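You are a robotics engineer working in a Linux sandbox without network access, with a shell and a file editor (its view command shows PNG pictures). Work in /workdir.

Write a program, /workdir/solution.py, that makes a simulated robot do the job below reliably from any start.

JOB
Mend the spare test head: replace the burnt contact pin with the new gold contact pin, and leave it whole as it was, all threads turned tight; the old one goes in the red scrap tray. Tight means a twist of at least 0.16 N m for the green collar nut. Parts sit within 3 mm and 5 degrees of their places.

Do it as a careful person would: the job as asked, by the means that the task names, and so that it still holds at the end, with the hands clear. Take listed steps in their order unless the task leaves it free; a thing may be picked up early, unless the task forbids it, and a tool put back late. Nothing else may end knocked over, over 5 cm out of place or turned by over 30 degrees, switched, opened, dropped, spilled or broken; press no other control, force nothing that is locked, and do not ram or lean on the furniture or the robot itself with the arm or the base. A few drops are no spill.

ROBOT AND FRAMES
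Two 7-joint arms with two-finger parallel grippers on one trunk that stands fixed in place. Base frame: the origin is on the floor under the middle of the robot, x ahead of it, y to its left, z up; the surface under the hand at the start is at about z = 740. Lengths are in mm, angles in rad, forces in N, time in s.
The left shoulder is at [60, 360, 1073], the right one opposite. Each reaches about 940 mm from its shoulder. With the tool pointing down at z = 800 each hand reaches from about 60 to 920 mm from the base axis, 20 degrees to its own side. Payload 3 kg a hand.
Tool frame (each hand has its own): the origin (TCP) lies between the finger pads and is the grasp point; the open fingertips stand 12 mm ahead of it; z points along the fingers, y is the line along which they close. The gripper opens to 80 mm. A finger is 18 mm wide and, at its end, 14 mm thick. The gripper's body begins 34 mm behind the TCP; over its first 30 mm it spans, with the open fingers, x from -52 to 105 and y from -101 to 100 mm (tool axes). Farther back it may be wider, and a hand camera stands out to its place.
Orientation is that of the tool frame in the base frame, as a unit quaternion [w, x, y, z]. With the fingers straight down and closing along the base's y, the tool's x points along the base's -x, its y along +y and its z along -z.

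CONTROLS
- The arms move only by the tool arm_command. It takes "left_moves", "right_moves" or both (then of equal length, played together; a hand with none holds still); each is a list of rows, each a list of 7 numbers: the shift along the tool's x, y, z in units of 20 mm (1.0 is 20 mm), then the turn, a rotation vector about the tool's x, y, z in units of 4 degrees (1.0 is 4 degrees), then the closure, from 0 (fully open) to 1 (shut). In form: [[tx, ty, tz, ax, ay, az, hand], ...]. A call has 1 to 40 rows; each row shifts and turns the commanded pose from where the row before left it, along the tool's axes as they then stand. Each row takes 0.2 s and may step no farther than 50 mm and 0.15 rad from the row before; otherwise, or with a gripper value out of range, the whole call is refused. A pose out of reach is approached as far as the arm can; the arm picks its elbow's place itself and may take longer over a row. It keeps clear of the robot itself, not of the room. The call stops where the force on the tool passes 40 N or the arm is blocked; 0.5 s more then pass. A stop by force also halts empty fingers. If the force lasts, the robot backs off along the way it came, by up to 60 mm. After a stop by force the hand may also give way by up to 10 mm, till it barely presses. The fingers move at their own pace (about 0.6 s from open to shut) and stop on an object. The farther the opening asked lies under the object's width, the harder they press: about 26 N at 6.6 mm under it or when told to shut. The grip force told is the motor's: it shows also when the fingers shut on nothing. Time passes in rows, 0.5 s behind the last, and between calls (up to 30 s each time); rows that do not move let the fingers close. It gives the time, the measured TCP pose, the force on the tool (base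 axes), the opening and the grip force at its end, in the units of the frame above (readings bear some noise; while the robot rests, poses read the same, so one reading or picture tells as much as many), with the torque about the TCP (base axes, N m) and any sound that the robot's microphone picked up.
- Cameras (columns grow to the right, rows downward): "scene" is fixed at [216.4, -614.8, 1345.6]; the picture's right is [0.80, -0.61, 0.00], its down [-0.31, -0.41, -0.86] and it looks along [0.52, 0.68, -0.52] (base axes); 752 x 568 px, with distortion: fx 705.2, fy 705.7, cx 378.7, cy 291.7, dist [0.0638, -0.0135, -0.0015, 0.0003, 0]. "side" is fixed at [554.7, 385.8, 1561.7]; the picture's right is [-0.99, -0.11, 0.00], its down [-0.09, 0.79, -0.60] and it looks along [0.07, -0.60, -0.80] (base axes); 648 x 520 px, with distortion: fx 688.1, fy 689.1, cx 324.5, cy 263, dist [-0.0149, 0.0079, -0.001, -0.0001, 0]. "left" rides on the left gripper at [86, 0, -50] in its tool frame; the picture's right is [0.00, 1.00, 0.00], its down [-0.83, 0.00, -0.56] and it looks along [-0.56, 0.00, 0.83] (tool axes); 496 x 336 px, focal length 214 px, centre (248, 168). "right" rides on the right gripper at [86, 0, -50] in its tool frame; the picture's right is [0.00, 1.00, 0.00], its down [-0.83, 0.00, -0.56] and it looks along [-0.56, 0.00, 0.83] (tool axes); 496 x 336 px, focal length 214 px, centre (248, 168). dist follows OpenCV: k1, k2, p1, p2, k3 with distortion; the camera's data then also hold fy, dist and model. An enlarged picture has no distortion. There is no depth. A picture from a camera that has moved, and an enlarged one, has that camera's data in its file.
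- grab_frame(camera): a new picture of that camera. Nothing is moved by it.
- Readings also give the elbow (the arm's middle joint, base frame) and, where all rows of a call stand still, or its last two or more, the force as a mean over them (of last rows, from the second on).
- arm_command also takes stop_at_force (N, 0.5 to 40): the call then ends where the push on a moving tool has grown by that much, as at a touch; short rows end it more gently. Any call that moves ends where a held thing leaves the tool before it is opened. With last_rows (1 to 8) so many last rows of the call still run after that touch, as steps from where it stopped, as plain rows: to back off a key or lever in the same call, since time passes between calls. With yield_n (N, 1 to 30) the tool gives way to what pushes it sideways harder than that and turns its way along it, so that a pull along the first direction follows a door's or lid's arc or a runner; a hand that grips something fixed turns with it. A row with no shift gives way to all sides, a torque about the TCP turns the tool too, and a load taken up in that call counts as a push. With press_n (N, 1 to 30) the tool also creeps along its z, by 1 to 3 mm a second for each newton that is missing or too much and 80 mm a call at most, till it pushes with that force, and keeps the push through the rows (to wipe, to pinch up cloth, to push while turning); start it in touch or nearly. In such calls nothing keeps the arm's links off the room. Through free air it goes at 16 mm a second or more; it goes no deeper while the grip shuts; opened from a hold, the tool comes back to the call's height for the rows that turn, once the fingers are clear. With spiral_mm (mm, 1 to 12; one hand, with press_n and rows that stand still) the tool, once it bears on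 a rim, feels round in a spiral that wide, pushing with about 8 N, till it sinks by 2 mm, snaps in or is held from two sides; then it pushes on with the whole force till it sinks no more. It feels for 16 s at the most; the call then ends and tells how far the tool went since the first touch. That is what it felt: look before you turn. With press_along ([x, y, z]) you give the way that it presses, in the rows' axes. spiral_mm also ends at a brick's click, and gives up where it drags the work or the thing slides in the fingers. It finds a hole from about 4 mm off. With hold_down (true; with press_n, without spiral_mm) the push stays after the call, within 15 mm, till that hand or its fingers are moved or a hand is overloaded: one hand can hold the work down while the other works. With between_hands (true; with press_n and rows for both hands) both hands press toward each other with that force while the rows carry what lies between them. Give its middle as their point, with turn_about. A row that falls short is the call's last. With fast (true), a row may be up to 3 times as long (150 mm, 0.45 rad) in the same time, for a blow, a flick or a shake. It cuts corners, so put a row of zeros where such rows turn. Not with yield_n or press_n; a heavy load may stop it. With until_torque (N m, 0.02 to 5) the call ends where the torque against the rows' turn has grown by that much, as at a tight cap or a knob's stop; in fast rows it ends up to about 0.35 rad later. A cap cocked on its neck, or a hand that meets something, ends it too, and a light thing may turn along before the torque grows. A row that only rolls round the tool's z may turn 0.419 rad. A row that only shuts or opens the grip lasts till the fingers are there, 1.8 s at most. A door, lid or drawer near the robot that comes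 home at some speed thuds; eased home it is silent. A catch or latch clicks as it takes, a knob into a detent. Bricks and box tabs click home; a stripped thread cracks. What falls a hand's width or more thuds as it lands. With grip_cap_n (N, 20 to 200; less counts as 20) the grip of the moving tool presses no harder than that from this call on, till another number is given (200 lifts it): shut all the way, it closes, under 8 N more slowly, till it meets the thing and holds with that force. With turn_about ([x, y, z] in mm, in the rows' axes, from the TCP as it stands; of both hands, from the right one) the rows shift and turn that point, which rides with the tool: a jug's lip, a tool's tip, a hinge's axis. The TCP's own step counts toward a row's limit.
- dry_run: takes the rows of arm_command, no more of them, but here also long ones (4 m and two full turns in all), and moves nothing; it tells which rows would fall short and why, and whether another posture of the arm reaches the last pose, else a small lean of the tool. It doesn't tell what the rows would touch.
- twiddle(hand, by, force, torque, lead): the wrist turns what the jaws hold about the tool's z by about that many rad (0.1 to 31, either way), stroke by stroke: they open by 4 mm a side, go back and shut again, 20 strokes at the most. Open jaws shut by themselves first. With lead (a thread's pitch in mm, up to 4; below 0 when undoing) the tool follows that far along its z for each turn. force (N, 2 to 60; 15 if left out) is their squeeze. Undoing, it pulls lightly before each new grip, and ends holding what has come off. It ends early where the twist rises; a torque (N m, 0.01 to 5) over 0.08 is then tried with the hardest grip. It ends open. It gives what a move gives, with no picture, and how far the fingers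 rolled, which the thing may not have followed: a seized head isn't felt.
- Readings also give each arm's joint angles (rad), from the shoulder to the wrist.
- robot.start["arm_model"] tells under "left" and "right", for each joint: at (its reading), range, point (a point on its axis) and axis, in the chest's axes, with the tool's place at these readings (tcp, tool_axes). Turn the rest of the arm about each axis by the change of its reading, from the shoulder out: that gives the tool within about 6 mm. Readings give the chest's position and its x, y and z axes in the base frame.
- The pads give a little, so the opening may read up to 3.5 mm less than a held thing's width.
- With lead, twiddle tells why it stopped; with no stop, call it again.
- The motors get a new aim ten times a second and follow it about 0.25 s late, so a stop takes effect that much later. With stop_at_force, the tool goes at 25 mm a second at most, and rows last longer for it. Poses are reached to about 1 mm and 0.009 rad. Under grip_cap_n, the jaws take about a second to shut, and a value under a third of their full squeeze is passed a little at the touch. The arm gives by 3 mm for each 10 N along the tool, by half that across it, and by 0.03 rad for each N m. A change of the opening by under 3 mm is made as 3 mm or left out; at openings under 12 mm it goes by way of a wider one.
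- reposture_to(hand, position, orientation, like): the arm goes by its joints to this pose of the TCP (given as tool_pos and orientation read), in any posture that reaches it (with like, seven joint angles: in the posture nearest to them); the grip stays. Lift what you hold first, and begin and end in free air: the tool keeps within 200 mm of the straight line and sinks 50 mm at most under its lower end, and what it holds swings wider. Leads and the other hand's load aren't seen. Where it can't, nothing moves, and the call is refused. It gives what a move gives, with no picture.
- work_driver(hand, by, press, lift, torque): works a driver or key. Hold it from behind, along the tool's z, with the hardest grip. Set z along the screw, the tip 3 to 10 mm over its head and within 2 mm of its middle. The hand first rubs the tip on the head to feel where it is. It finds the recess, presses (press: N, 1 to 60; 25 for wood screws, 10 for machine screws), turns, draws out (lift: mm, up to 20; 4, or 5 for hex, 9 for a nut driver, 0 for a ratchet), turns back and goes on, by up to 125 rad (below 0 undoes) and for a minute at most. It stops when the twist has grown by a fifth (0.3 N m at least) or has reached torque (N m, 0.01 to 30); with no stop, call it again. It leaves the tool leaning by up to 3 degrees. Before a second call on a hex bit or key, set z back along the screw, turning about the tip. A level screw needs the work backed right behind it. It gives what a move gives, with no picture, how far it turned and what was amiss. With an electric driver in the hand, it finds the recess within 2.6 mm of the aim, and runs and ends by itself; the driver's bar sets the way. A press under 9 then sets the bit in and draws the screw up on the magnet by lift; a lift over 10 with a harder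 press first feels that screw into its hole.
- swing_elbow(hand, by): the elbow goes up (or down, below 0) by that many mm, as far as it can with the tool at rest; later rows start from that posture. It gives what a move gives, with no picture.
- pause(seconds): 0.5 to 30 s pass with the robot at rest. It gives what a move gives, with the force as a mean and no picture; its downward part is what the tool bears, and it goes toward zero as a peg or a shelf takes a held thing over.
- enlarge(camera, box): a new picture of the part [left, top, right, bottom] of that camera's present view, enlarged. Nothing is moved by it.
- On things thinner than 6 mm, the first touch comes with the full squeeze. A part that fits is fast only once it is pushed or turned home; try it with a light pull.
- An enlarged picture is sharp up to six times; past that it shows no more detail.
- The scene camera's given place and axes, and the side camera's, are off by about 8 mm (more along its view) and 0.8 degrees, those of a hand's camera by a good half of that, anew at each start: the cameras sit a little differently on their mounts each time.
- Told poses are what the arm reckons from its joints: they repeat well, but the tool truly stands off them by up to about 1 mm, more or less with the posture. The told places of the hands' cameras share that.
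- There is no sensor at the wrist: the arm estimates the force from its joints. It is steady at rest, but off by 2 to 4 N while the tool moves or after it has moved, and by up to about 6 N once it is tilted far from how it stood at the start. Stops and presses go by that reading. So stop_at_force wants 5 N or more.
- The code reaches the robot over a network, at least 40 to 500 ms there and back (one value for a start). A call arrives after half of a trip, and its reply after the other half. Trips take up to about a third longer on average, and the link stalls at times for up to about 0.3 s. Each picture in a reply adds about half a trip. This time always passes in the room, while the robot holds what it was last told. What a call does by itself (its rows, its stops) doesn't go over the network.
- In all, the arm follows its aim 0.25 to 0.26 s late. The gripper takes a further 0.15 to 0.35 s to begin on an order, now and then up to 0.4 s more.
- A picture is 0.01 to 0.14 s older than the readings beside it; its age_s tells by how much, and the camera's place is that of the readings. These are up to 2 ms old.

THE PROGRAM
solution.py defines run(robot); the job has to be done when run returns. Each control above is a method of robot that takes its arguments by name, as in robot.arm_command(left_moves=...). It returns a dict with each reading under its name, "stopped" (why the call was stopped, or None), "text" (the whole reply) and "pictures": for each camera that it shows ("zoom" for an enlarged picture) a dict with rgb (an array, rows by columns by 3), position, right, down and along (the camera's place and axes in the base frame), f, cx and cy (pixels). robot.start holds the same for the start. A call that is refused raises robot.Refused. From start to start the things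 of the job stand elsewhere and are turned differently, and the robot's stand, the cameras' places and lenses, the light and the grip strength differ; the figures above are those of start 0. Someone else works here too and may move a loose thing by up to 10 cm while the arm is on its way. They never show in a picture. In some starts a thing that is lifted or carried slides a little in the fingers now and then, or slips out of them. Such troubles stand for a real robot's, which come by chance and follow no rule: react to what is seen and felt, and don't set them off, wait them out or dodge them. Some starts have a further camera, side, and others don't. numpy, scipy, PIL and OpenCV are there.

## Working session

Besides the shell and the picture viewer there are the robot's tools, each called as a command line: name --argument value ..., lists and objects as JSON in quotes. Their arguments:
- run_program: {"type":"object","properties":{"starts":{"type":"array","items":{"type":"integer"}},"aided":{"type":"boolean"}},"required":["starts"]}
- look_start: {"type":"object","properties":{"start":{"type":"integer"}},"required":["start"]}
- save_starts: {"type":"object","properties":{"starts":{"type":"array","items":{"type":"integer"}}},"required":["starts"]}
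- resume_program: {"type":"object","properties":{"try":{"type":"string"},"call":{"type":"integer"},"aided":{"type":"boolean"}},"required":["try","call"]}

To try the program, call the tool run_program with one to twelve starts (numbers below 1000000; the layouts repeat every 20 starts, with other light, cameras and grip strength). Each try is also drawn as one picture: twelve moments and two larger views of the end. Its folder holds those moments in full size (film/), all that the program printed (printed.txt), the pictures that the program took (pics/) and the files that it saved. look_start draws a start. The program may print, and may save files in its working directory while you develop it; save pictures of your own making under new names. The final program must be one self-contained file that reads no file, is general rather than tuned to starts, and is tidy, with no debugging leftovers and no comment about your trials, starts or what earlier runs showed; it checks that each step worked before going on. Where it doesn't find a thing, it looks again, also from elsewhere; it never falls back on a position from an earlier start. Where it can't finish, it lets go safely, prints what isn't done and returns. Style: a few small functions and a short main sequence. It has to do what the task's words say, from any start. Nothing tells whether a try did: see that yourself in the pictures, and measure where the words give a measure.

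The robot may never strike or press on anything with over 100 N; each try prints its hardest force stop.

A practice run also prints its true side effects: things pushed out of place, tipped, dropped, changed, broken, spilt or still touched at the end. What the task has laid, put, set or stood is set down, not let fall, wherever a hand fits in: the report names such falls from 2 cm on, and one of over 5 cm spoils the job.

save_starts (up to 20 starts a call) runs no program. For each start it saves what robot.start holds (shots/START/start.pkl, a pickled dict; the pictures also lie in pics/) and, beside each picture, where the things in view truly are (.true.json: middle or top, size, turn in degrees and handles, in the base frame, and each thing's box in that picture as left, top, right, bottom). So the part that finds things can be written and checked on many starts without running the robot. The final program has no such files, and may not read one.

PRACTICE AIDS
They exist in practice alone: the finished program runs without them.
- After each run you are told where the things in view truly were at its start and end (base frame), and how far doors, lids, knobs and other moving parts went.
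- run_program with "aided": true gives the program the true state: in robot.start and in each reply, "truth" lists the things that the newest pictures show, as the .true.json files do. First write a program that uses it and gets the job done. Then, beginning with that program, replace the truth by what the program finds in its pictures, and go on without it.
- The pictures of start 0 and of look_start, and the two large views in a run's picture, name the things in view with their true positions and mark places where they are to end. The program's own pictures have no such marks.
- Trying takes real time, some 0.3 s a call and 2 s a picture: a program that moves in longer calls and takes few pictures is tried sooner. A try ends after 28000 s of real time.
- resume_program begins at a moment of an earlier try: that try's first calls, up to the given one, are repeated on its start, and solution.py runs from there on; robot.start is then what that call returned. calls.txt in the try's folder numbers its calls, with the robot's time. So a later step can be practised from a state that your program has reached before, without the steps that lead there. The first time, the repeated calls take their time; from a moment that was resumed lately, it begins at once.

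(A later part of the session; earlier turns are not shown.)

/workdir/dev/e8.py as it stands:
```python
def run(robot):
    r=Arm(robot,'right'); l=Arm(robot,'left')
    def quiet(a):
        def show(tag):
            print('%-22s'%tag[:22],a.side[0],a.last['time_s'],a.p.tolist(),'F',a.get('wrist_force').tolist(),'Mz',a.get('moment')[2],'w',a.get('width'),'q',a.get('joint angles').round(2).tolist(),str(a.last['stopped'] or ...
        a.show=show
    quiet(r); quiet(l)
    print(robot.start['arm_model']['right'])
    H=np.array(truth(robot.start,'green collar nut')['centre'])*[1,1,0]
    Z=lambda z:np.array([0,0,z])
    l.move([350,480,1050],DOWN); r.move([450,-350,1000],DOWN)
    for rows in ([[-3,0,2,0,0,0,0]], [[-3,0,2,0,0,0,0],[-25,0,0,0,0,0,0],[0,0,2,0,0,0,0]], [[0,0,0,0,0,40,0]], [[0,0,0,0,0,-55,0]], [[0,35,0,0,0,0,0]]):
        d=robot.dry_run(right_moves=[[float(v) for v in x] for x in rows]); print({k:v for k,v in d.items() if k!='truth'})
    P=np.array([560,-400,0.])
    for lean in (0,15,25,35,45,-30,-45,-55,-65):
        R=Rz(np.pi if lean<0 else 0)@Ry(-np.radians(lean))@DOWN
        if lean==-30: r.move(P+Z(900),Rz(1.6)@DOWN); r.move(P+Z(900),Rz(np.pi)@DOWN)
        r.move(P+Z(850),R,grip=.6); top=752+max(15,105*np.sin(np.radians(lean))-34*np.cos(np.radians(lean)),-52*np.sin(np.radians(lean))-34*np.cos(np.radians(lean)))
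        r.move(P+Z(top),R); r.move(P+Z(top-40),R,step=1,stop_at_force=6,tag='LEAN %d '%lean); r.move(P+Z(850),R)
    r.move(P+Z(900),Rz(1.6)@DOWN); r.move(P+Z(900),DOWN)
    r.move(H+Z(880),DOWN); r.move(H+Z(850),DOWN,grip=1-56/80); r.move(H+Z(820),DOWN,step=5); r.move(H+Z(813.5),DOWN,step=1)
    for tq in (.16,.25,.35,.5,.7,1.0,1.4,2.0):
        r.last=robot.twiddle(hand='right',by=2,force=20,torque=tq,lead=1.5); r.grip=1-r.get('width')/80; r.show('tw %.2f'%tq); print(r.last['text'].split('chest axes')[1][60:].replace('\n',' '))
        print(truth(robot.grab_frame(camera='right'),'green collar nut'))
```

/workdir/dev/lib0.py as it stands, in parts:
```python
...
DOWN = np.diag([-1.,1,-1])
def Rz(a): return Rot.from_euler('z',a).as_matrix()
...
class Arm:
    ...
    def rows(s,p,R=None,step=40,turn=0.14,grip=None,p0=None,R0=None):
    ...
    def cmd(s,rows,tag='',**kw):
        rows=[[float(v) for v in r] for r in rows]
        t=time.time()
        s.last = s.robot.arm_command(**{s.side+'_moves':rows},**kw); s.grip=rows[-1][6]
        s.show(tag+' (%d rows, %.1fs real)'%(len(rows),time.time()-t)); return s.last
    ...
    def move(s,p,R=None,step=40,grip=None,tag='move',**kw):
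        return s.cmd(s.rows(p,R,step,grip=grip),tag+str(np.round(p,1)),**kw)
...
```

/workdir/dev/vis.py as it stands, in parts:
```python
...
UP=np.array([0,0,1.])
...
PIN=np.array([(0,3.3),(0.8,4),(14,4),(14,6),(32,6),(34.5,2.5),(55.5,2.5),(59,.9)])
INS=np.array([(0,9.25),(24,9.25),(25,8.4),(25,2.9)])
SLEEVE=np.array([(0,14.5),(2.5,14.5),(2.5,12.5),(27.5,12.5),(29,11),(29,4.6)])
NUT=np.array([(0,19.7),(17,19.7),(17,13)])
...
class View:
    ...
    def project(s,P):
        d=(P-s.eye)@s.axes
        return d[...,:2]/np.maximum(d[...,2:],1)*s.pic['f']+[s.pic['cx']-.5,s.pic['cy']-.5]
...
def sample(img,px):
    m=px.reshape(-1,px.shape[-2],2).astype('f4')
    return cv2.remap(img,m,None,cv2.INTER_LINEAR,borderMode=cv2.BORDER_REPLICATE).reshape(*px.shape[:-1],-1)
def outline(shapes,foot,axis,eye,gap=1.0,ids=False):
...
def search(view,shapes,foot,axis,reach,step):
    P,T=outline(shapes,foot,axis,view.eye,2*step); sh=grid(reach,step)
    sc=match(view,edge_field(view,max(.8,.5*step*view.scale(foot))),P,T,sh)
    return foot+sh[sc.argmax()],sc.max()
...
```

```bash
cd /workdir; head -12 runs/012_start0/printed.txt | cut -c1-1800; sed -i 's/top-40),R,step=1,/top-38),R,step=1.1,/' dev/e8.py; cat dev/lib0.py dev/e8.py > solution.py
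```

```text
{'at': [0.12043, 0.16005, 0.08535, 1.82038, -0.01396, 1.16291, 0.21206], 'range': [[-2.86234, 2.86234], [-1.72788, 1.72788], [-2.86234, 2.86234], [0.10472, 3.03687], [-2.86234, 2.86234], [-0.57596, 3.12414], [-3.64774, 2.07694]], 'point': [[60.0, -360.0, 0.0], [60.0, -360.0, 0.0], [110.0, -354.0, 312.0], [189.7, -337.2, 298.9], [566.6, -257.9, 221.8], [566.6, -257.9, 221.8], [652.5, -239.5, 114.7]], 'axis': [[0.0, 0.0, 1.0], [-0.1201, 0.9928, 0.0], [0.1582, 0.0191, 0.9872], [-0.2032, 0.979, 0.0136], [0.8972, 0.1918, -0.3977], [-0.2086, 0.978, 0.0008], [-0.0013, 0.0006, -1.0]], 'slides': [False, False, False, False, False, False, False], 'tcp': [652.4, -239.4, 14.7], 'tool_axes': [[-1.0, 0.0018, 0.0013], [0.0018, 1.0, 0.0006], [-0.0013, 0.0006, -1.0]]}
move[ 350  480 1050] ( l 2.7 [349.6, 480.3, 1049.1] F [1.3, 0.0, 0.0] Mz -0.06 w 80.1 q [-0.06, -0.78, -0.32, 2.79, -0.25, 1.12, -0.18] 
move[ 450 -350 1000] ( r 5.0 [449.7, -349.3, 999.9] F [-0.1, 1.3, -1.7] Mz -0.08 w 80.1 q [0.04, -0.38, -0.01, 2.67, -0.0, 0.85, 0.03] 
{'stopped': None, 'text': 'every row is in reach', 'every row is in reach': '', 'pictures': {}}
{'stopped': None, 'text': 'right hand would fall short: row 2, 3 (row 2: the arm is stretched; short by 149.0 mm and 0.0 rad; no clear posture reaches the last pose from here)', 'right hand would fall short': 'row 2, 3 (row 2: the arm is stretched; short by 149.0 mm and 0.0 rad; no clear posture reaches the last pose from here)', 'pictures': {}}
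{'stopped': None, 'text': 'every row is in reach', 'every row is in reach': '', 'pictures': {}}
{'stopped': None, 'text': 'every row is in reach', 'every row is in reach': '', 'pictures': {}}
{'stopped': None, 'text': 'right hand would fall short: row 1 (row 1: the arm is stretched; short by 17.0 mm and 0.0 rad; no clear posture reaches the last pose from here; it does with the tool turned by [0.524, 0.0, 0.0] rad about the base axes)', 'right hand would fall short': 'row 1 (row 1: the arm is stretched; short by 17.0 mm and 0.0 rad; no clear posture reaches the last pose from here; it does with the tool turned by [0.524, 0.0, 0.0] rad about the base axes)', 'pictures': {}}
move[ 560. -400.  850. r 8.8 [560.4, -400.7, 850.2] F [-0.3, -0.2, -0.9] Mz -0.12 w 31.6 q [-0.02, 0.26, -0.06, 2.39, 0.04, 0.5, -0.1] 
move[ 560. -400.  767. r 10.3 [560.7, -399.7, 766.8] F [0.1, -0.2, -0.1] Mz 0.01 w 31.6 q [-0.03, 0.48, -0.04, 2.35, 0.05, 0.3, -0.12] 
LEAN 0 [ 560. -400.  7 r 14.8 [560.2, -399.6, 751.6] F [0.1, -1.2, -0.6] Mz -0.05 w 31.6 q [-0.03, 0.52, -0.04, 2.34, 0.05, 0.27, -0.12] stopped in row 18 (right hand): the force on the t
move[ 560. -400.  850. r 16.3 [560.5, -401.0, 850.0] F [0.2, 0.2, -3.3] Mz -0.18 w 31.6 q [-0.03, 0.26, -0.05, 2.4, 0.04, 0.48, -0.11] 
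```

run_program --starts '[0]' --aided true

```text
start 0: the program crashed; ended at 37 s after 22 calls; force stops 0; side effects: none; picture: runs/013_start0/film.png
truly, at the start (base frame, mm): gold contact pin middle [613.0, 59.0, 775.0], turned -109.0 degrees; steel nose sleeve middle [700.0, -10.0, 817.0], turned -90.0 degrees; green collar nut middle [700.0, -10.0, 803.0], turned -90.0 degrees; burnt contact pin middle [700.0, -10.0, 817.0], turned -90.0 degrees; red scrap tray top [710.0, -230.0, 744.0], turned -90.0 degrees; red scrap tray middle [710.0, -230.0, 752.0], turned -90.0 degrees; spare pin block middle [620.0, 80.0, 750.0], turned -109.0 degrees; leaflet middle [940.0, -203.0, 873.0], turned -102.0 degrees
truly, at the end (base frame, mm): gold contact pin middle [613.0, 59.0, 775.0], turned -109.0 degrees; steel nose sleeve middle [700.0, -10.0, 817.0], turned -90.0 degrees; green collar nut middle [700.0, -10.0, 803.0], turned -90.0 degrees; burnt contact pin middle [700.0, -10.0, 817.0], turned -90.0 degrees; red scrap tray top [710.0, -230.0, 744.0], turned -90.0 degrees; red scrap tray middle [710.0, -230.0, 752.0], turned -90.0 degrees; leaflet middle [940.0, -203.0, 873.0], turned -102.0 degrees
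-1.8] Mz 0.02 w 31.6 q [-0.08, 0.24, 0.02, 2.55, 0.14, 0.09, -0.21] 
move[ 560. -400.  767. r 19.4 [559.4, -399.8, 767.7] F [-0.5, 0.0, -1.2] Mz 0.0 w 31.6 q [-0.13, 0.5, 0.07, 2.49, 0.16, -0.11, -0.23] 
LEAN 15 [ 560. -400.   r 23.7 [558.9, -400.2, 753.6] F [-0.5, 0.2, -1.5] Mz 0.03 w 31.6 q [-0.13, 0.54, 0.08, 2.48, 0.15, -0.14, -0.23] stopped in row 17 (right hand): the force on the t
move[ 560. -400.  850. r 25.1 [560.3, -400.0, 849.8] F [-0.3, -0.4, -2.2] Mz -0.01 w 31.6 q [-0.07, 0.24, 0.01, 2.55, 0.14, 0.1, -0.2] 
move[ 560. -400.  850. r 26.5 [560.2, -398.8, 849.4] F [-0.7, 0.9, -1.3] Mz 0.12 w 31.6 q [-0.32, 0.29, 0.28, 2.63, 0.2, -0.2, -0.29] 
move[ 560. -400.  767. r 28.0 [560.1, -401.4, 766.6] F [-1.2, 0.5, -1.3] Mz 0.13 w 31.6 q [-0.3, 0.57, 0.23, 2.54, 0.18, -0.4, -0.31] 
LEAN 25 [ 560. -400.   r 32.1 [559.6, -401.4, 754.2] F [-0.7, 0.9, -1.4] Mz 0.09 w 31.6 q [-0.3, 0.61, 0.23, 2.52, 0.17, -0.43, -0.31] stopped in row 16 (right hand): the force on the t
move[ 560. -400.  850. r 33.7 [560.7, -400.0, 849.0] F [-0.3, 0.9, -1.7] Mz 0.06 w 31.6 q [-0.28, 0.28, 0.23, 2.62, 0.22, -0.2, -0.28] 
move[ 560. -400.  850. r 35.1 [559.8, -399.9, 851.4] F [-1.8, 1.0, -1.6] Mz 0.13 w 31.6 q [-0.44, 0.36, 0.36, 2.68, 0.09, -0.48, -0.24] 
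move[ 560.  -400.   78 r 36.4 [560.8, -399.6, 816.6] F [-0.5, 0.2, -0.5] Mz 0.14 w 31.6 q [-0.32, 0.48, 0.22, 2.64, 0.0, -0.57, -0.17] 
Traceback (most recent call last):
  File "solution.py", line 76, in run
    r.move(P+Z(top),R); r.move(P+Z(top-38),R,step=1.1,stop_at_force=6,tag='LEAN %d '%lean); r.move(P+Z(850),R)
                        ~~~~~~^^^^^^^^^^^^^^^^^^^^^^^^^^^^^^^^^^^^^^^^^^^^^^^^^^^^^^^^^^^^
  File "solution.py", line 38, in move
    return s.cmd(s.rows(p,R,step,grip=grip),tag+str(np.round(p,1)),**kw)
           ~~~~~^^^^^^^^^^^^^^^^^^^^^^^^^^^^^^^^^^^^^^^^^^^^^^^^^^^^^^^^
  File "solution.py", line 32, in cmd
    s.last = s.robot.arm_command(**{s.side+'_moves':rows},**kw); s.grip=rows[-1][6]
             ~~~~~~~~~~~~~~~~~~~^^^^^^^^^^^^^^^^^^^^^^^^^^^^^^^
Refused: the rows must be a list of 1 to 40 entries
```

```bash
cd /workdir; python - <<'E'
s=open('dev/e8.py').read()
s=s.replace("for lean in (0,15,25,35,45,-30,-45,-55,-65):","for lean in (30,35,45,55,-30,-45,-52,-60,-70):")
s=s.replace("R=Rz(np.pi if lean<0 else 0)@","R=Rz(np.pi/2)@").replace("        if lean==-30: r.move(P+Z(900),Rz(1.6)@DOWN); r.move(P+Z(900),Rz(np.pi)@DOWN)\n","")
s=s.replace("r.move(P+Z(top-38),R,step=1.1,stop_at_force=6,tag='LEAN %d '%lean)","r.cmd(r.rows(P+Z(top-45),R,step=1.2)[:40],stop_at_force=6,tag='LEAN %d '%lean)").replace("P=np.array([560,-400,0.])","P=np.array([560,-300,0.])")
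open('dev/e8.py','w').write(s)
E
cat dev/lib0.py dev/e8.py > solution.py
```

```text
(no output)
```

run_program --starts '[0]' --aided true

```text
start 0: the program ran to its end; ended at 271 s after 65 calls; force stops 0; side effects: none; picture: runs/014_start0/film.png
truly, at the start (base frame, mm): gold contact pin middle [613.0, 59.0, 775.0], turned -109.0 degrees; steel nose sleeve middle [700.0, -10.0, 817.0], turned -90.0 degrees; green collar nut middle [700.0, -10.0, 803.0], turned -90.0 degrees; burnt contact pin middle [700.0, -10.0, 817.0], turned -90.0 degrees; red scrap tray top [710.0, -230.0, 744.0], turned -90.0 degrees; red scrap tray middle [710.0, -230.0, 752.0], turned -90.0 degrees; spare pin block middle [620.0, 80.0, 750.0], turned -109.0 degrees; leaflet middle [940.0, -203.0, 873.0], turned -102.0 degrees
truly, at the end (base frame, mm): gold contact pin middle [613.0, 59.0, 775.0], turned -109.0 degrees; steel nose sleeve middle [700.0, -10.0, 817.0], turned -90.0 degrees; green collar nut middle [700.0, -10.0, 803.0], turned -90.0 degrees; burnt contact pin middle [700.0, -10.0, 817.0], turned -90.0 degrees; red scrap tray top [710.0, -230.0, 744.0], turned -90.0 degrees; spare pin block middle [620.0, 80.0, 750.0], turned -109.0 degrees; red scrap tray middle [710.0, -230.0, 752.0], turned -90.0 degrees; leaflet middle [940.0, -203.0, 873.0], turned -102.0 degrees
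 'green collar nut', 'centre': [700.0, -10.0, 803.0], 'size': [40.0, 40.0, 17.0], 'yaw': -82.0, 'tilt': 0, 'foot_top_z': [794.0, 811.0]}
tw 0.25                r 136.7 [699.5, -10.6, 812.9] F [0.3, 0.2, -0.7] Mz -0.02 w 59.3 q [0.83, 0.94, -0.44, 1.39, 0.44, 0.9, 0.47] the twist at the wrist rose to the torque asked fo
s rolled: 0.035 strokes: 2 stopped: the twist at the wrist rose to the torque asked for
{'name': 'green collar nut', 'centre': [700.0, -10.0, 803.0], 'size': [40.0, 40.0, 17.0], 'yaw': -87.0, 'tilt': 0, 'foot_top_z': [794.0, 811.0]}
tw 0.35                r 150.8 [699.3, -10.5, 812.9] F [1.4, -0.8, -1.1] Mz -0.05 w 58.5 q [0.83, 0.94, -0.44, 1.39, 0.45, 0.9, 0.56] the twist at the wrist rose to the torque asked fo
s rolled: 0.017 strokes: 2 stopped: the twist at the wrist rose to the torque asked for
{'name': 'green collar nut', 'centre': [700.0, -10.0, 803.0], 'size': [40.0, 40.0, 17.0], 'yaw': -90.0, 'tilt': 0, 'foot_top_z': [794.0, 811.0]}
tw 0.50                r 179.5 [699.9, -11.0, 814.6] F [1.0, 0.1, -2.1] Mz -0.15 w 58.5 q [0.67, 0.9, -0.22, 1.4, 0.21, 0.87, 0.64] 
s rolled: 2.007 strokes: 3
{'name': 'green collar nut', 'centre': [700.0, -10.0, 803.0], 'size': [40.0, 40.0, 17.0], 'yaw': -90.0, 'tilt': 0, 'foot_top_z': [794.0, 811.0]}
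tw 0.70                r 198.3 [700.1, -10.4, 815.5] F [-0.5, 0.3, -1.9] Mz -0.11 w 58.1 q [0.73, 0.91, -0.3, 1.39, 0.3, 0.89, 1.54] 
s rolled: 2.007 strokes: 2
{'name': 'green collar nut', 'centre': [700.0, -10.0, 803.0], 'size': [40.0, 40.0, 17.0], 'yaw': -90.0, 'tilt': 0, 'foot_top_z': [794.0, 811.0]}
tw 1.00                r 222.3 [699.2, -10.6, 816.7] F [-0.6, 0.4, -1.1] Mz -0.14 w 60.2 q [0.68, 0.9, -0.23, 1.4, 0.22, 0.88, 1.46] 
s rolled: 2.007 strokes: 2
{'name': 'green collar nut', 'centre': [700.0, -10.0, 803.0], 'size': [40.0, 40.0, 17.0], 'yaw': -90.0, 'tilt': 0, 'foot_top_z': [794.0, 811.0]}
tw 1.40                r 245.9 [700.3, -10.7, 817.1] F [0.0, 0.7, -1.5] Mz -0.11 w 60.0 q [0.65, 0.9, -0.2, 1.39, 0.18, 0.88, 1.38] 
s rolled: 2.007 strokes: 2
{'name': 'green collar nut', 'centre': [700.0, -10.0, 803.0], 'size': [40.0, 40.0, 17.0], 'yaw': -90.0, 'tilt': 0, 'foot_top_z': [794.0, 811.0]}
tw 2.00                r 270.1 [699.9, -10.3, 818.1] F [0.5, 0.5, -1.5] Mz -0.1 w 59.2 q [0.62, 0.89, -0.16, 1.39, 0.15, 0.88, 1.26] 
s rolled: 2.007 strokes: 3
{'name': 'green collar nut', 'centre': [700.0, -10.0, 803.0], 'size': [40.0, 40.0, 17.0], 'yaw': -90.0, 'tilt': 0, 'foot_top_z': [794.0, 811.0]}
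```

```bash
cd /workdir; grep -E "LEAN|^tw|rolled|green" runs/014_start0/printed.txt | cut -c1-220
```

```text
LEAN 30  (39 rows, 3.5 r 16.7 [560.4, -301.4, 754.3] F [1.2, 0.8, -1.5] Mz 0.13 w 31.6 q [0.18, 0.56, -0.15, 2.22, 1.13, 0.68, -2.52] stopped in row 21 (right hand): the force on the t
LEAN 35  (38 rows, 3.2 r 27.2 [559.9, -300.3, 754.5] F [1.4, 0.6, -1.6] Mz 0.13 w 31.6 q [0.16, 0.57, -0.16, 2.21, 1.17, 0.76, -2.58] stopped in row 28 (right hand): the force on the t
LEAN 45  (38 rows, 3.5 r 38.7 [560.1, -300.3, 771.6] F [1.7, 0.0, -0.3] Mz 0.11 w 31.6 q [0.09, 0.56, -0.16, 2.19, 1.22, 0.95, -2.66] stopped in row 30 (right hand): the force on the t
LEAN 55  (38 rows, 3.1 r 48.5 [560.0, -300.4, 788.9] F [2.0, -0.8, -2.0] Mz 0.15 w 31.6 q [-0.0, 0.58, -0.14, 2.17, 1.24, 1.12, -2.7] stopped in row 26 (right hand): the force on the t
LEAN -30  (38 rows, 3. r 58.3 [560.2, -299.1, 755.0] F [-1.6, -0.8, -0.2] Mz 0.03 w 31.6 q [0.86, 0.68, -0.6, 2.24, -0.28, 0.52, -0.98] stopped in row 14 (right hand): the force on the t
LEAN -45  (38 rows, 2. r 66.1 [560.3, -299.6, 754.7] F [-1.7, -1.0, -0.3] Mz 0.12 w 31.6 q [0.97, 0.78, -0.64, 2.14, -0.43, 0.72, -0.78] stopped in row 13 (right hand): the force on the t
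LEAN -52  (38 rows, 2. r 75.0 [560.1, -299.8, 754.1] F [-3.2, -1.6, -0.4] Mz 0.41 w 31.6 q [0.99, 0.83, -0.63, 2.09, -0.48, 0.83, -0.73] stopped in row 19 (right hand): the force on the t
LEAN -60  (37 rows, 2. r 83.5 [559.7, -300.5, 762.1] F [-2.5, -2.8, 1.1] Mz 0.22 w 31.6 q [1.03, 0.88, -0.64, 2.04, -0.52, 0.96, -0.68] stopped in row 18 (right hand): the force on the t
LEAN -70  (38 rows, 2. r 91.7 [559.5, -300.4, 772.9] F [-3.4, -3.3, 0.4] Mz 0.33 w 31.6 q [1.06, 0.95, -0.64, 1.96, -0.57, 1.12, -0.64] stopped in row 15 (right hand): the force on the t
tw 0.16                r 122.3 [699.3, -10.6, 812.9] F [0.2, 0.4, -0.3] Mz -0.04 w 60.2 q [0.81, 0.94, -0.41, 1.39, 0.42, 0.9, 0.29] the twist at the wrist rose to the torque asked fo
s rolled: 0.0 strokes: 2 stopped: the twist at the wrist rose to the torque asked for
{'name': 'green collar nut', 'centre': [700.0, -10.0, 803.0], 'size': [40.0, 40.0, 17.0], 'yaw': -82.0, 'tilt': 0, 'foot_top_z': [794.0, 811.0]}
tw 0.25                r 136.7 [699.5, -10.6, 812.9] F [0.3, 0.2, -0.7] Mz -0.02 w 59.3 q [0.83, 0.94, -0.44, 1.39, 0.44, 0.9, 0.47] the twist at the wrist rose to the torque asked fo
s rolled: 0.035 strokes: 2 stopped: the twist at the wrist rose to the torque asked for
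{'name': 'green collar nut', 'centre': [700.0, -10.0, 803.0], 'size': [40.0, 40.0, 17.0], 'yaw': -87.0, 'tilt': 0, 'foot_top_z': [794.0, 811.0]}
tw 0.35                r 150.8 [699.3, -10.5, 812.9] F [1.4, -0.8, -1.1] Mz -0.05 w 58.5 q [0.83, 0.94, -0.44, 1.39, 0.45, 0.9, 0.56] the twist at the wrist rose to the torque asked fo
s rolled: 0.017 strokes: 2 stopped: the twist at the wrist rose to the torque asked for
{'name': 'green collar nut', 'centre': [700.0, -10.0, 803.0], 'size': [40.0, 40.0, 17.0], 'yaw': -90.0, 'tilt': 0, 'foot_top_z': [794.0, 811.0]}
tw 0.50                r 179.5 [699.9, -11.0, 814.6] F [1.0, 0.1, -2.1] Mz -0.15 w 58.5 q [0.67, 0.9, -0.22, 1.4, 0.21, 0.87, 0.64] 
s rolled: 2.007 strokes: 3
{'name': 'green collar nut', 'centre': [700.0, -10.0, 803.0], 'size': [40.0, 40.0, 17.0], 'yaw': -90.0, 'tilt': 0, 'foot_top_z': [794.0, 811.0]}
tw 0.70                r 198.3 [700.1, -10.4, 815.5] F [-0.5, 0.3, -1.9] Mz -0.11 w 58.1 q [0.73, 0.91, -0.3, 1.39, 0.3, 0.89, 1.54] 
s rolled: 2.007 strokes: 2
{'name': 'green collar nut', 'centre': [700.0, -10.0, 803.0], 'size': [40.0, 40.0, 17.0], 'yaw': -90.0, 'tilt': 0, 'foot_top_z': [794.0, 811.0]}
tw 1.00                r 222.3 [699.2, -10.6, 816.7] F [-0.6, 0.4, -1.1] Mz -0.14 w 60.2 q [0.68, 0.9, -0.23, 1.4, 0.22, 0.88, 1.46] 
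s rolled: 2.007 strokes: 2
{'name': 'green collar nut', 'centre': [700.0, -10.0, 803.0], 'size': [40.0, 40.0, 17.0], 'yaw': -90.0, 'tilt': 0, 'foot_top_z': [794.0, 811.0]}
tw 1.40                r 245.9 [700.3, -10.7, 817.1] F [0.0, 0.7, -1.5] Mz -0.11 w 60.0 q [0.65, 0.9, -0.2, 1.39, 0.18, 0.88, 1.38] 
s rolled: 2.007 strokes: 2
{'name': 'green collar nut', 'centre': [700.0, -10.0, 803.0], 'size': [40.0, 40.0, 17.0], 'yaw': -90.0, 'tilt': 0, 'foot_top_z': [794.0, 811.0]}
tw 2.00                r 270.1 [699.9, -10.3, 818.1] F [0.5, 0.5, -1.5] Mz -0.1 w 59.2 q [0.62, 0.89, -0.16, 1.39, 0.15, 0.88, 1.26] 
s rolled: 2.007 strokes: 3
{'name': 'green collar nut', 'centre': [700.0, -10.0, 803.0], 'size': [40.0, 40.0, 17.0], 'yaw': -90.0, 'tilt': 0, 'foot_top_z': [794.0, 811.0]}
```

```bash
cd /workdir; cat > dev/t4.py <<'E'
import sys,pickle,time; sys.path.insert(0,'dev')
from vis import *
np.set_printoptions(precision=2,suppress=True,linewidth=200)
CAL=pickle.load(open('dev/cal.pkl','rb'))
SH={'green collar nut':(NUT,8.5),'steel nose sleeve':(SLEEVE,14.5),'white pin insulator':(INS,12.5),'burnt contact pin':(PIN[3:],29.5),'gold contact pin':(PIN[3:],29.5)}
def feat(rgb):
    r,g,b=np.moveaxis(np.log(cv2.GaussianBlur(rgb,(0,0),1).astype('f4')+10),2,0); return np.dstack([r-g,g-b,g])
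rows=[]
for s in (1,3,10,15):
    D=pickle.load(open(f'runs/011_start{s}/data.pkl','rb')); ref={}
    for d in D:
        if d['tag']=='survey':
            f=feat(d['pic']['rgb']); br=(f[...,0]>.03)&(f[...,0]<.35)&(f[...,1]>.03)&(f[...,1]<.4); ref[d['side']]=np.median(f[br],0); print(s,d['side'],ref[d['side']],np.median(f[:230].reshape(-1,3),0))
    for d in D:
        if ':' in d['tag']:
            k,n=d['tag'].split(':')
            t=[t for t in d['truth'] if t['name']==n and 'centre' in t]
            if k in('near','seated','held','wide') and n in SH and t:
                v=View(d['pic'],CAL[s,d['side']][1]); sh,h=SH[n]; foot=np.array(t[0]['centre'])-[.7,0,h]
                foot,sc=search(v,[sh],foot,UP,2,.5); P,T=outline([sh],foot,UP,v.eye); Q=P.copy(); Q[:,:2]=foot[:2]+.7*(P-foot)[:,:2]
                c=sample(feat(v.rgb)-ref[d['side']],v.project(Q)[None])[0]
                rows.append((n,k,s,d['side'][0],round(float(sc),2),*np.percentile(c,[20,50,80],axis=0).T))
for r in sorted(rows,key=lambda r:r[:3]): print(r[0][:11],*r[1:])
E
python dev/t4.py
```

```text
1 left [0.15 0.16 4.64] [0.15 0.16 4.63]
1 right [0.12 0.12 4.73] [0.12 0.12 4.72]
3 left [0.08 0.14 4.83] [0.08 0.13 4.82]
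3 right [0.13 0.11 4.96] [0.13 0.11 4.94]
10 left [0.08 0.14 5.12] [0.08 0.14 5.12]
10 right [0.1  0.15 4.86] [0.1  0.14 4.86]
15 left [0.1  0.15 4.93] [0.1  0.14 4.92]
15 right [0.11 0.14 4.84] [0.12 0.14 4.82]
burnt conta held 1 r 0.39 [-0.14 -0.1  -0.03] [-0.25 -0.22 -0.19] [-0.94 -0.82 -0.72]
burnt conta held 1 r 0.33 [-0.14 -0.11 -0.05] [-0.28 -0.24 -0.2 ] [-0.97 -0.84 -0.74]
burnt conta held 3 r 0.36 [-0.15 -0.13 -0.08] [-0.28 -0.26 -0.21] [-1.08 -0.97 -0.9 ]
burnt conta held 3 r 0.38 [-0.15 -0.12 -0.06] [-0.29 -0.26 -0.24] [-1.04 -0.98 -0.92]
burnt conta held 10 r 0.34 [-0.15 -0.11 -0.02] [-0.29 -0.25 -0.19] [-0.99 -0.85 -0.78]
burnt conta held 10 r 0.3 [-0.17 -0.13 -0.05] [-0.33 -0.3  -0.27] [-1.04 -0.94 -0.87]
burnt conta held 15 r 0.47 [-0.16 -0.14 -0.09] [-0.31 -0.29 -0.26] [-1.05 -0.99 -0.92]
burnt conta held 15 r 0.42 [-0.16 -0.14 -0.09] [-0.32 -0.3  -0.28] [-1.15 -1.08 -1.02]
burnt conta seated 1 r 0.68 [-0.13 -0.02  0.03] [-0.21 -0.17 -0.12] [-0.7  -0.64 -0.57]
burnt conta seated 3 r 0.71 [-0.14 -0.02  0.02] [-0.23 -0.17 -0.13] [-0.86 -0.81 -0.75]
burnt conta seated 10 r 0.73 [-0.13 -0.01  0.04] [-0.24 -0.16 -0.11] [-0.8  -0.73 -0.63]
burnt conta seated 15 r 0.65 [-0.13 -0.04  0.01] [-0.27 -0.2  -0.14] [-0.92 -0.81 -0.7 ]
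burnt conta wide 1 r 0.6 [0.04 0.12 0.2 ] [-0.24 -0.22 -0.19] [-0.85 -0.77 -0.7 ]
burnt conta wide 3 r 0.67 [0.11 0.22 0.33] [-0.22 -0.19 -0.14] [-0.94 -0.84 -0.71]
burnt conta wide 10 r 0.67 [0.07 0.21 0.32] [-0.25 -0.22 -0.18] [-0.97 -0.81 -0.72]
burnt conta wide 15 r 0.65 [0.08 0.21 0.3 ] [-0.26 -0.23 -0.2 ] [-1.01 -0.92 -0.86]
gold contac held 1 l 0.4 [-0.06  0.01  0.05] [-0.18  0.02  0.24] [-0.79 -0.56 -0.18]
gold contac held 1 l 0.39 [-0.02  0.03  0.06] [-0.06  0.13  0.24] [-0.63 -0.38 -0.11]
gold contac held 1 l 0.41 [-0.01  0.04  0.06] [-0.04  0.16  0.27] [-0.58 -0.31  0.01]
gold contac held 3 l 0.43 [-0.08  0.04  0.07] [-0.2   0.13  0.26] [-1.09 -0.62 -0.35]
gold contac held 3 l 0.43 [-0.01  0.03  0.06] [-0.03  0.2   0.29] [-0.77 -0.43 -0.15]
gold contac held 3 l 0.4 [-0.    0.03  0.06] [-0.06  0.17  0.28] [-0.82 -0.5  -0.26]
gold contac held 10 l 0.4 [-0.08  0.03  0.05] [-0.23  0.11  0.24] [-1.08 -0.6  -0.35]
gold contac held 10 l 0.39 [-0.01  0.02  0.05] [-0.06  0.15  0.28] [-0.98 -0.66 -0.46]
gold contac held 10 l 0.43 [-0.01  0.03  0.06] [-0.05  0.19  0.27] [-0.9  -0.58 -0.35]
gold contac held 15 l 0.24 [-0.05  0.03  0.08] [-0.18  0.03  0.24] [-0.95 -0.46 -0.21]
gold contac held 15 l 0.28 [-0.03  0.01  0.08] [-0.09  0.11  0.26] [-0.83 -0.53 -0.31]
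gold contac held 15 l 0.33 [-0.05  0.01  0.05] [-0.12  0.13  0.22] [-0.72 -0.36 -0.18]
gold contac near 1 l 0.51 [-0.07  0.06  0.13] [-0.19  0.16  0.24] [-0.82 -0.39 -0.21]
gold contac near 3 l 0.64 [-0.08  0.07  0.16] [-0.2   0.23  0.3 ] [-0.96 -0.34 -0.24]
gold contac near 10 l 0.67 [-0.04  0.06  0.17] [-0.17  0.26  0.32] [-1.06 -0.46 -0.35]
gold contac near 15 l 0.55 [-0.07  0.07  0.16] [-0.21  0.23  0.31] [-1.   -0.41 -0.27]
gold contac seated 1 l 0.59 [0.04 0.07 0.17] [0.13 0.23 0.29] [-0.31 -0.25 -0.06]
gold contac seated 3 l 0.71 [0.06 0.07 0.18] [0.25 0.3  0.33] [-0.43 -0.36  0.07]
gold contac seated 10 l 0.74 [0.05 0.07 0.17] [0.25 0.29 0.33] [-0.57 -0.48 -0.11]
gold contac seated 15 l 0.65 [0.06 0.08 0.18] [0.2  0.25 0.29] [-0.45 -0.36 -0.08]
gold contac wide 1 l 0.21 [-0.04  0.01  0.04] [-0.05  0.11  0.14] [-0.61 -0.01  0.18]
gold contac wide 1 l 0.38 [-0.02  0.03  0.08] [0.05 0.12 0.2 ] [-0.52 -0.24 -0.07]
gold contac wide 3 l 0.36 [-0.03  0.    0.07] [0.01 0.1  0.14] [-0.64 -0.28  0.1 ]
gold contac wide 3 l 0.5 [-0.01  0.05  0.1 ] [0.05 0.13 0.2 ] [-0.68 -0.34 -0.11]
gold contac wide 10 l 0.41 [-0.05 -0.    0.06] [-0.11  0.1   0.15] [-0.89 -0.24 -0.02]
gold contac wide 10 l 0.42 [-0.05  0.03  0.1 ] [0.02 0.13 0.16] [-0.69 -0.29 -0.06]
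gold contac wide 15 l 0.31 [-0.04 -0.    0.04] [-0.17  0.09  0.12] [-0.77 -0.06  0.12]
gold contac wide 15 l 0.45 [-0.03  0.06  0.1 ] [-0.07  0.12  0.22] [-0.94 -0.48 -0.27]
green colla held 1 r 0.66 [-0.44 -0.36 -0.23] [-0.18 -0.02  0.03] [-0.8  -0.57 -0.46]
green colla held 1 r 0.7 [-0.52 -0.37 -0.31] [-0.07 -0.01  0.04] [-0.57 -0.41 -0.34]
green colla held 1 r 0.61 [-0.52 -0.4  -0.33] [-0.04  0.01  0.05] [-0.58 -0.37 -0.31]
green colla held 1 r 0.72 [-0.55 -0.39 -0.33] [-0.07 -0.    0.07] [-0.57 -0.47 -0.36]
green colla held 1 r 0.67 [-0.63 -0.52 -0.43] [0.   0.07 0.19] [-0.6  -0.47 -0.3 ]
green colla held 3 r 0.57 [-0.53 -0.47 -0.37] [-0.05  0.06  0.09] [-0.75 -0.58 -0.5 ]
green colla held 3 r 0.84 [-0.47 -0.29 -0.24] [-0.09 -0.03  0.04] [-0.84 -0.56 -0.3 ]
green colla held 3 r 0.69 [-0.47 -0.35 -0.25] [-0.09 -0.01  0.04] [-0.78 -0.48 -0.19]
green colla held 3 r 0.79 [-0.52 -0.35 -0.24] [-0.06 -0.02  0.1 ] [-0.63 -0.4  -0.19]
green colla held 3 r 0.71 [-0.48 -0.33 -0.26] [-0.07 -0.03  0.09] [-0.7  -0.45 -0.31]
green colla held 10 r 0.71 [-0.53 -0.44 -0.32] [-0.1   0.05  0.11] [-0.7  -0.41 -0.34]
green colla held 10 r 0.71 [-0.51 -0.32 -0.19] [-0.08 -0.04  0.05] [-0.77 -0.46 -0.1 ]
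green colla held 10 r 0.62 [-0.53 -0.36 -0.24] [-0.06 -0.01  0.06] [-0.84 -0.53 -0.17]
green colla held 10 r 0.79 [-0.51 -0.34 -0.2 ] [-0.09 -0.05  0.06] [-0.77 -0.47 -0.18]
green colla held 10 r 0.77 [-0.62 -0.47 -0.26] [-0.02  0.03  0.17] [-0.61 -0.33 -0.19]
green colla held 15 r 0.66 [-0.51 -0.39 -0.28] [-0.1   0.    0.08] [-0.78 -0.61 -0.47]
green colla held 15 r 0.63 [-0.44 -0.34 -0.22] [-0.12 -0.03  0.  ] [-0.89 -0.7  -0.6 ]
green colla held 15 r 0.63 [-0.45 -0.36 -0.28] [-0.16 -0.02  0.04] [-0.97 -0.65 -0.53]
green colla held 15 r 0.64 [-0.44 -0.37 -0.23] [-0.14 -0.05  0.02] [-0.85 -0.69 -0.61]
green colla held 15 r 0.67 [-0.42 -0.33 -0.23] [-0.14 -0.06  0.02] [-0.87 -0.66 -0.5 ]
green colla near 1 r 0.69 [-0.57 -0.53 -0.36] [-0.13  0.08  0.11] [-0.75 -0.39 -0.36]
green colla near 3 r 0.8 [-0.48 -0.43 -0.36] [-0.11  0.07  0.09] [-0.82 -0.28 -0.19]
green colla near 10 r 0.74 [-0.48 -0.41 -0.32] [-0.17  0.04  0.08] [-0.87 -0.28 -0.19]
green colla near 15 r 0.7 [-0.55 -0.48 -0.24] [-0.23  0.03  0.09] [-0.92 -0.48 -0.43]
green colla seated 1 r 0.47 [-0.56 -0.47 -0.09] [-0.01  0.07  0.13] [-0.43 -0.35 -0.21]
green colla seated 3 r 0.49 [-0.49 -0.4  -0.09] [-0.01  0.05  0.08] [-0.58 -0.42 -0.24]
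green colla seated 10 r 0.5 [-0.64 -0.54 -0.09] [-0.07  0.11  0.16] [-0.48 -0.39 -0.16]
green colla seated 15 r 0.49 [-0.44 -0.37 -0.09] [-0.07 -0.    0.05] [-0.7  -0.56 -0.43]
green colla wide 1 r 0.85 [-0.52 -0.48 -0.26] [-0.17  0.06  0.09] [-0.8  -0.45 -0.38]
green colla wide 3 r 0.91 [-0.56 -0.51 -0.3 ] [-0.11  0.12  0.15] [-0.62 -0.23 -0.16]
green colla wide 10 r 0.89 [-0.54 -0.49 -0.28] [-0.13  0.1   0.13] [-0.69 -0.28 -0.18]
green colla wide 15 r 0.88 [-0.52 -0.47 -0.21] [-0.14  0.09  0.11] [-0.76 -0.45 -0.37]
steel nose  held 1 r 0.61 [-0.12 -0.07  0.01] [-0.16 -0.08 -0.02] [-0.58 -0.47 -0.36]
steel nose  held 1 r 0.61 [-0.1  -0.09 -0.01] [-0.11 -0.07 -0.06] [-0.5  -0.35  0.25]
steel nose  held 1 r 0.67 [-0.11 -0.09 -0.02] [-0.12 -0.09 -0.06] [-0.66 -0.5   0.2 ]
steel nose  held 1 r 0.65 [-0.11 -0.1   0.  ] [-0.11 -0.09 -0.01] [-0.36 -0.25 -0.17]
steel nose  held 1 r 0.61 [-0.12 -0.07  0.01] [-0.15 -0.07 -0.02] [-0.42 -0.3  -0.19]
steel nose  held 3 r 0.7 [-0.1  -0.05  0.02] [-0.09 -0.07  0.  ] [-0.38 -0.2   0.06]
steel nose  held 3 r 0.69 [-0.09 -0.08  0.  ] [-0.09 -0.07 -0.05] [-0.59 -0.41  0.16]
steel nose  held 3 r 0.65 [-0.1  -0.09 -0.01] [-0.12 -0.08 -0.06] [-0.67 -0.45  0.2 ]
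steel nose  held 3 r 0.66 [-0.1  -0.08  0.01] [-0.1  -0.08  0.01] [-0.39 -0.32 -0.23]
steel nose  held 3 r 0.69 [-0.1  -0.05  0.02] [-0.09 -0.07  0.  ] [-0.45 -0.32 -0.15]
steel nose  held 10 r 0.65 [-0.11 -0.05  0.02] [-0.15 -0.08 -0.01] [-0.49 -0.34 -0.12]
steel nose  held 10 r 0.57 [-0.09 -0.08  0.  ] [-0.1  -0.08 -0.05] [-0.53 -0.34  0.26]
steel nose  held 10 r 0.6 [-0.1  -0.08 -0.01] [-0.13 -0.08 -0.07] [-0.75 -0.54  0.18]
steel nose  held 10 r 0.56 [-0.1  -0.09  0.01] [-0.11 -0.09 -0.01] [-0.37 -0.23 -0.05]
steel nose  held 10 r 0.58 [-0.11 -0.05  0.02] [-0.15 -0.09 -0.02] [-0.56 -0.38 -0.13]
steel nose  held 15 r 0.65 [-0.1  -0.03  0.03] [-0.11 -0.07  0.01] [-0.54 -0.45 -0.39]
steel nose  held 15 r 0.62 [-0.09 -0.07 -0.02] [-0.14 -0.09 -0.07] [-0.79 -0.6  -0.13]
steel nose  held 15 r 0.64 [-0.1  -0.08 -0.03] [-0.15 -0.12 -0.06] [-0.83 -0.68 -0.04]
steel nose  held 15 r 0.62 [-0.1  -0.04  0.02] [-0.13 -0.09  0.  ] [-0.62 -0.44 -0.37]
steel nose  held 15 r 0.54 [-0.1  -0.03  0.03] [-0.12 -0.09  0.  ] [-0.52 -0.42 -0.35]
steel nose  near 1 r 0.55 [-0.09 -0.08 -0.01] [-0.14 -0.11 -0.08] [-0.52 -0.46 -0.4 ]
steel nose  near 3 r 0.58 [-0.1  -0.08 -0.01] [-0.1  -0.09 -0.06] [-0.56 -0.39  0.15]
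steel nose  near 10 r 0.61 [-0.1  -0.07 -0.  ] [-0.15 -0.09 -0.06] [-0.58 -0.36  0.41]
steel nose  near 15 r 0.56 [-0.07 -0.06 -0.02] [-0.14 -0.11 -0.09] [-0.74 -0.51 -0.35]
steel nose  seated 1 r 0.6 [-0.11 -0.09 -0.07] [-0.17 -0.13 -0.11] [-0.62 -0.49 -0.33]
steel nose  seated 1 r 0.53 [-0.09 -0.08 -0.04] [-0.14 -0.12 -0.07] [-0.67 -0.49 -0.39]
steel nose  seated 3 r 0.55 [-0.1  -0.09 -0.06] [-0.13 -0.1  -0.08] [-0.44 -0.3  -0.09]
steel nose  seated 3 r 0.65 [-0.1  -0.08 -0.06] [-0.13 -0.09 -0.08] [-0.44 -0.29 -0.12]
steel nose  seated 3 r 0.63 [-0.09 -0.07 -0.02] [-0.11 -0.08 -0.03] [-0.3  -0.19  0.01]
steel nose  seated 10 r 0.63 [-0.1  -0.09 -0.07] [-0.13 -0.1  -0.08] [-0.42 -0.28  0.01]
steel nose  seated 10 r 0.62 [-0.1  -0.08 -0.04] [-0.12 -0.09 -0.06] [-0.41 -0.28  0.03]
steel nose  seated 15 r 0.54 [-0.1  -0.08 -0.06] [-0.13 -0.1  -0.09] [-0.52 -0.39 -0.24]
steel nose  seated 15 r 0.54 [-0.09 -0.07 -0.03] [-0.11 -0.09 -0.07] [-0.42 -0.34 -0.22]
steel nose  wide 1 r 0.52 [-0.11 -0.1  -0.03] [-0.1  -0.09 -0.07] [-0.4  -0.07  0.09]
steel nose  wide 3 r 0.47 [-0.11 -0.1  -0.02] [-0.1  -0.09 -0.07] [-0.61 -0.41 -0.13]
steel nose  wide 10 r 0.62 [-0.11 -0.1  -0.01] [-0.11 -0.1  -0.06] [-0.58 -0.33  0.  ]
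steel nose  wide 15 r 0.53 [-0.1  -0.1  -0.03] [-0.11 -0.09 -0.08] [-0.66 -0.42 -0.1 ]
white pin i held 1 r 0.67 [-0.12 -0.11 -0.11] [-0.1  -0.1  -0.09] [-0.01  0.03  0.33]
white pin i held 1 r 0.68 [-0.12 -0.12 -0.11] [-0.11 -0.09 -0.09] [0.07 0.13 0.37]
white pin i held 1 r 0.67 [-0.12 -0.12 -0.11] [-0.11 -0.09 -0.09] [0.04 0.11 0.17]
white pin i held 1 r 0.62 [-0.12 -0.12 -0.11] [-0.11 -0.09 -0.09] [0.03 0.09 0.34]
white pin i held 1 r 0.64 [-0.12 -0.12 -0.11] [-0.1  -0.1  -0.09] [0.06 0.11 0.38]
white pin i held 3 r 0.65 [-0.12 -0.11 -0.1 ] [-0.11 -0.11 -0.09] [-0.27 -0.18  0.01]
white pin i held 3 r 0.62 [-0.12 -0.11 -0.1 ] [-0.11 -0.1  -0.09] [-0.25 -0.19 -0.  ]
white pin i held 3 r 0.58 [-0.12 -0.11 -0.1 ] [-0.11 -0.1  -0.1 ] [-0.17 -0.09 -0.03]
white pin i held 3 r 0.62 [-0.12 -0.12 -0.1 ] [-0.11 -0.11 -0.09] [-0.17 -0.08  0.11]
white pin i held 3 r 0.55 [-0.12 -0.12 -0.1 ] [-0.11 -0.11 -0.09] [-0.21 -0.16  0.09]
white pin i held 10 r 0.53 [-0.12 -0.11 -0.1 ] [-0.13 -0.11 -0.1 ] [0.06 0.12 0.22]
white pin i held 10 r 0.58 [-0.12 -0.11 -0.1 ] [-0.12 -0.11 -0.1 ] [-0.01  0.06  0.11]
white pin i held 10 r 0.6 [-0.12 -0.12 -0.11] [-0.13 -0.11 -0.1 ] [-0.08  0.03  0.08]
white pin i held 10 r 0.57 [-0.12 -0.11 -0.1 ] [-0.12 -0.11 -0.1 ] [0.04 0.12 0.23]
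white pin i held 10 r 0.68 [-0.12 -0.11 -0.1 ] [-0.12 -0.11 -0.1 ] [0.05 0.12 0.21]
white pin i held 15 r 0.61 [-0.12 -0.11 -0.1 ] [-0.12 -0.11 -0.09] [-0.35 -0.3  -0.08]
white pin i held 15 r 0.66 [-0.12 -0.11 -0.1 ] [-0.12 -0.1  -0.1 ] [-0.41 -0.23 -0.15]
white pin i held 15 r 0.68 [-0.12 -0.11 -0.11] [-0.14 -0.11 -0.1 ] [-0.47 -0.22 -0.2 ]
white pin i held 15 r 0.64 [-0.13 -0.12 -0.11] [-0.13 -0.12 -0.1 ] [-0.48 -0.44 -0.18]
white pin i held 15 r 0.6 [-0.13 -0.12 -0.1 ] [-0.13 -0.12 -0.1 ] [-0.33 -0.3  -0.12]
white pin i near 1 r 0.88 [-0.11 -0.11 -0.1 ] [-0.1  -0.08 -0.08] [0.11 0.28 0.31]
white pin i near 3 r 0.75 [-0.11 -0.11 -0.1 ] [-0.1  -0.09 -0.09] [-0.14  0.1   0.15]
white pin i near 10 r 0.79 [-0.11 -0.1  -0.1 ] [-0.12 -0.1  -0.09] [0.09 0.38 0.42]
white pin i near 15 r 0.8 [-0.11 -0.11 -0.1 ] [-0.11 -0.08 -0.08] [-0.43 -0.08 -0.03]
white pin i seated 1 r 0.68 [-0.12 -0.11 -0.1 ] [-0.1  -0.09 -0.08] [0.13 0.19 0.27]
white pin i seated 1 r 0.71 [-0.11 -0.11 -0.1 ] [-0.09 -0.08 -0.08] [0.23 0.28 0.36]
white pin i seated 3 r 0.66 [-0.11 -0.11 -0.1 ] [-0.1  -0.09 -0.09] [-0.    0.1   0.14]
white pin i seated 3 r 0.61 [-0.11 -0.11 -0.09] [-0.09 -0.09 -0.09] [0.02 0.16 0.18]
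white pin i seated 10 r 0.68 [-0.11 -0.11 -0.1 ] [-0.13 -0.1  -0.1 ] [0.2  0.32 0.35]
white pin i seated 10 r 0.67 [-0.11 -0.1  -0.09] [-0.11 -0.1  -0.09] [0.24 0.36 0.38]
white pin i seated 15 r 0.58 [-0.11 -0.11 -0.1 ] [-0.1  -0.09 -0.08] [-0.17 -0.01  0.03]
white pin i seated 15 r 0.52 [-0.11 -0.1  -0.06] [-0.09 -0.08 -0.07] [-0.08  0.04  0.07]
white pin i wide 1 r 0.87 [-0.11 -0.11 -0.1 ] [-0.1  -0.08 -0.08] [0.2  0.45 0.47]
white pin i wide 3 r 0.86 [-0.1  -0.1  -0.09] [-0.1  -0.1  -0.09] [-0.06  0.34  0.36]
white pin i wide 10 r 0.93 [-0.11 -0.1  -0.1 ] [-0.12 -0.12 -0.11] [0.06 0.47 0.49]
white pin i wide 15 r 0.88 [-0.1  -0.1  -0.09] [-0.09 -0.08 -0.08] [-0.18  0.21  0.25]
```

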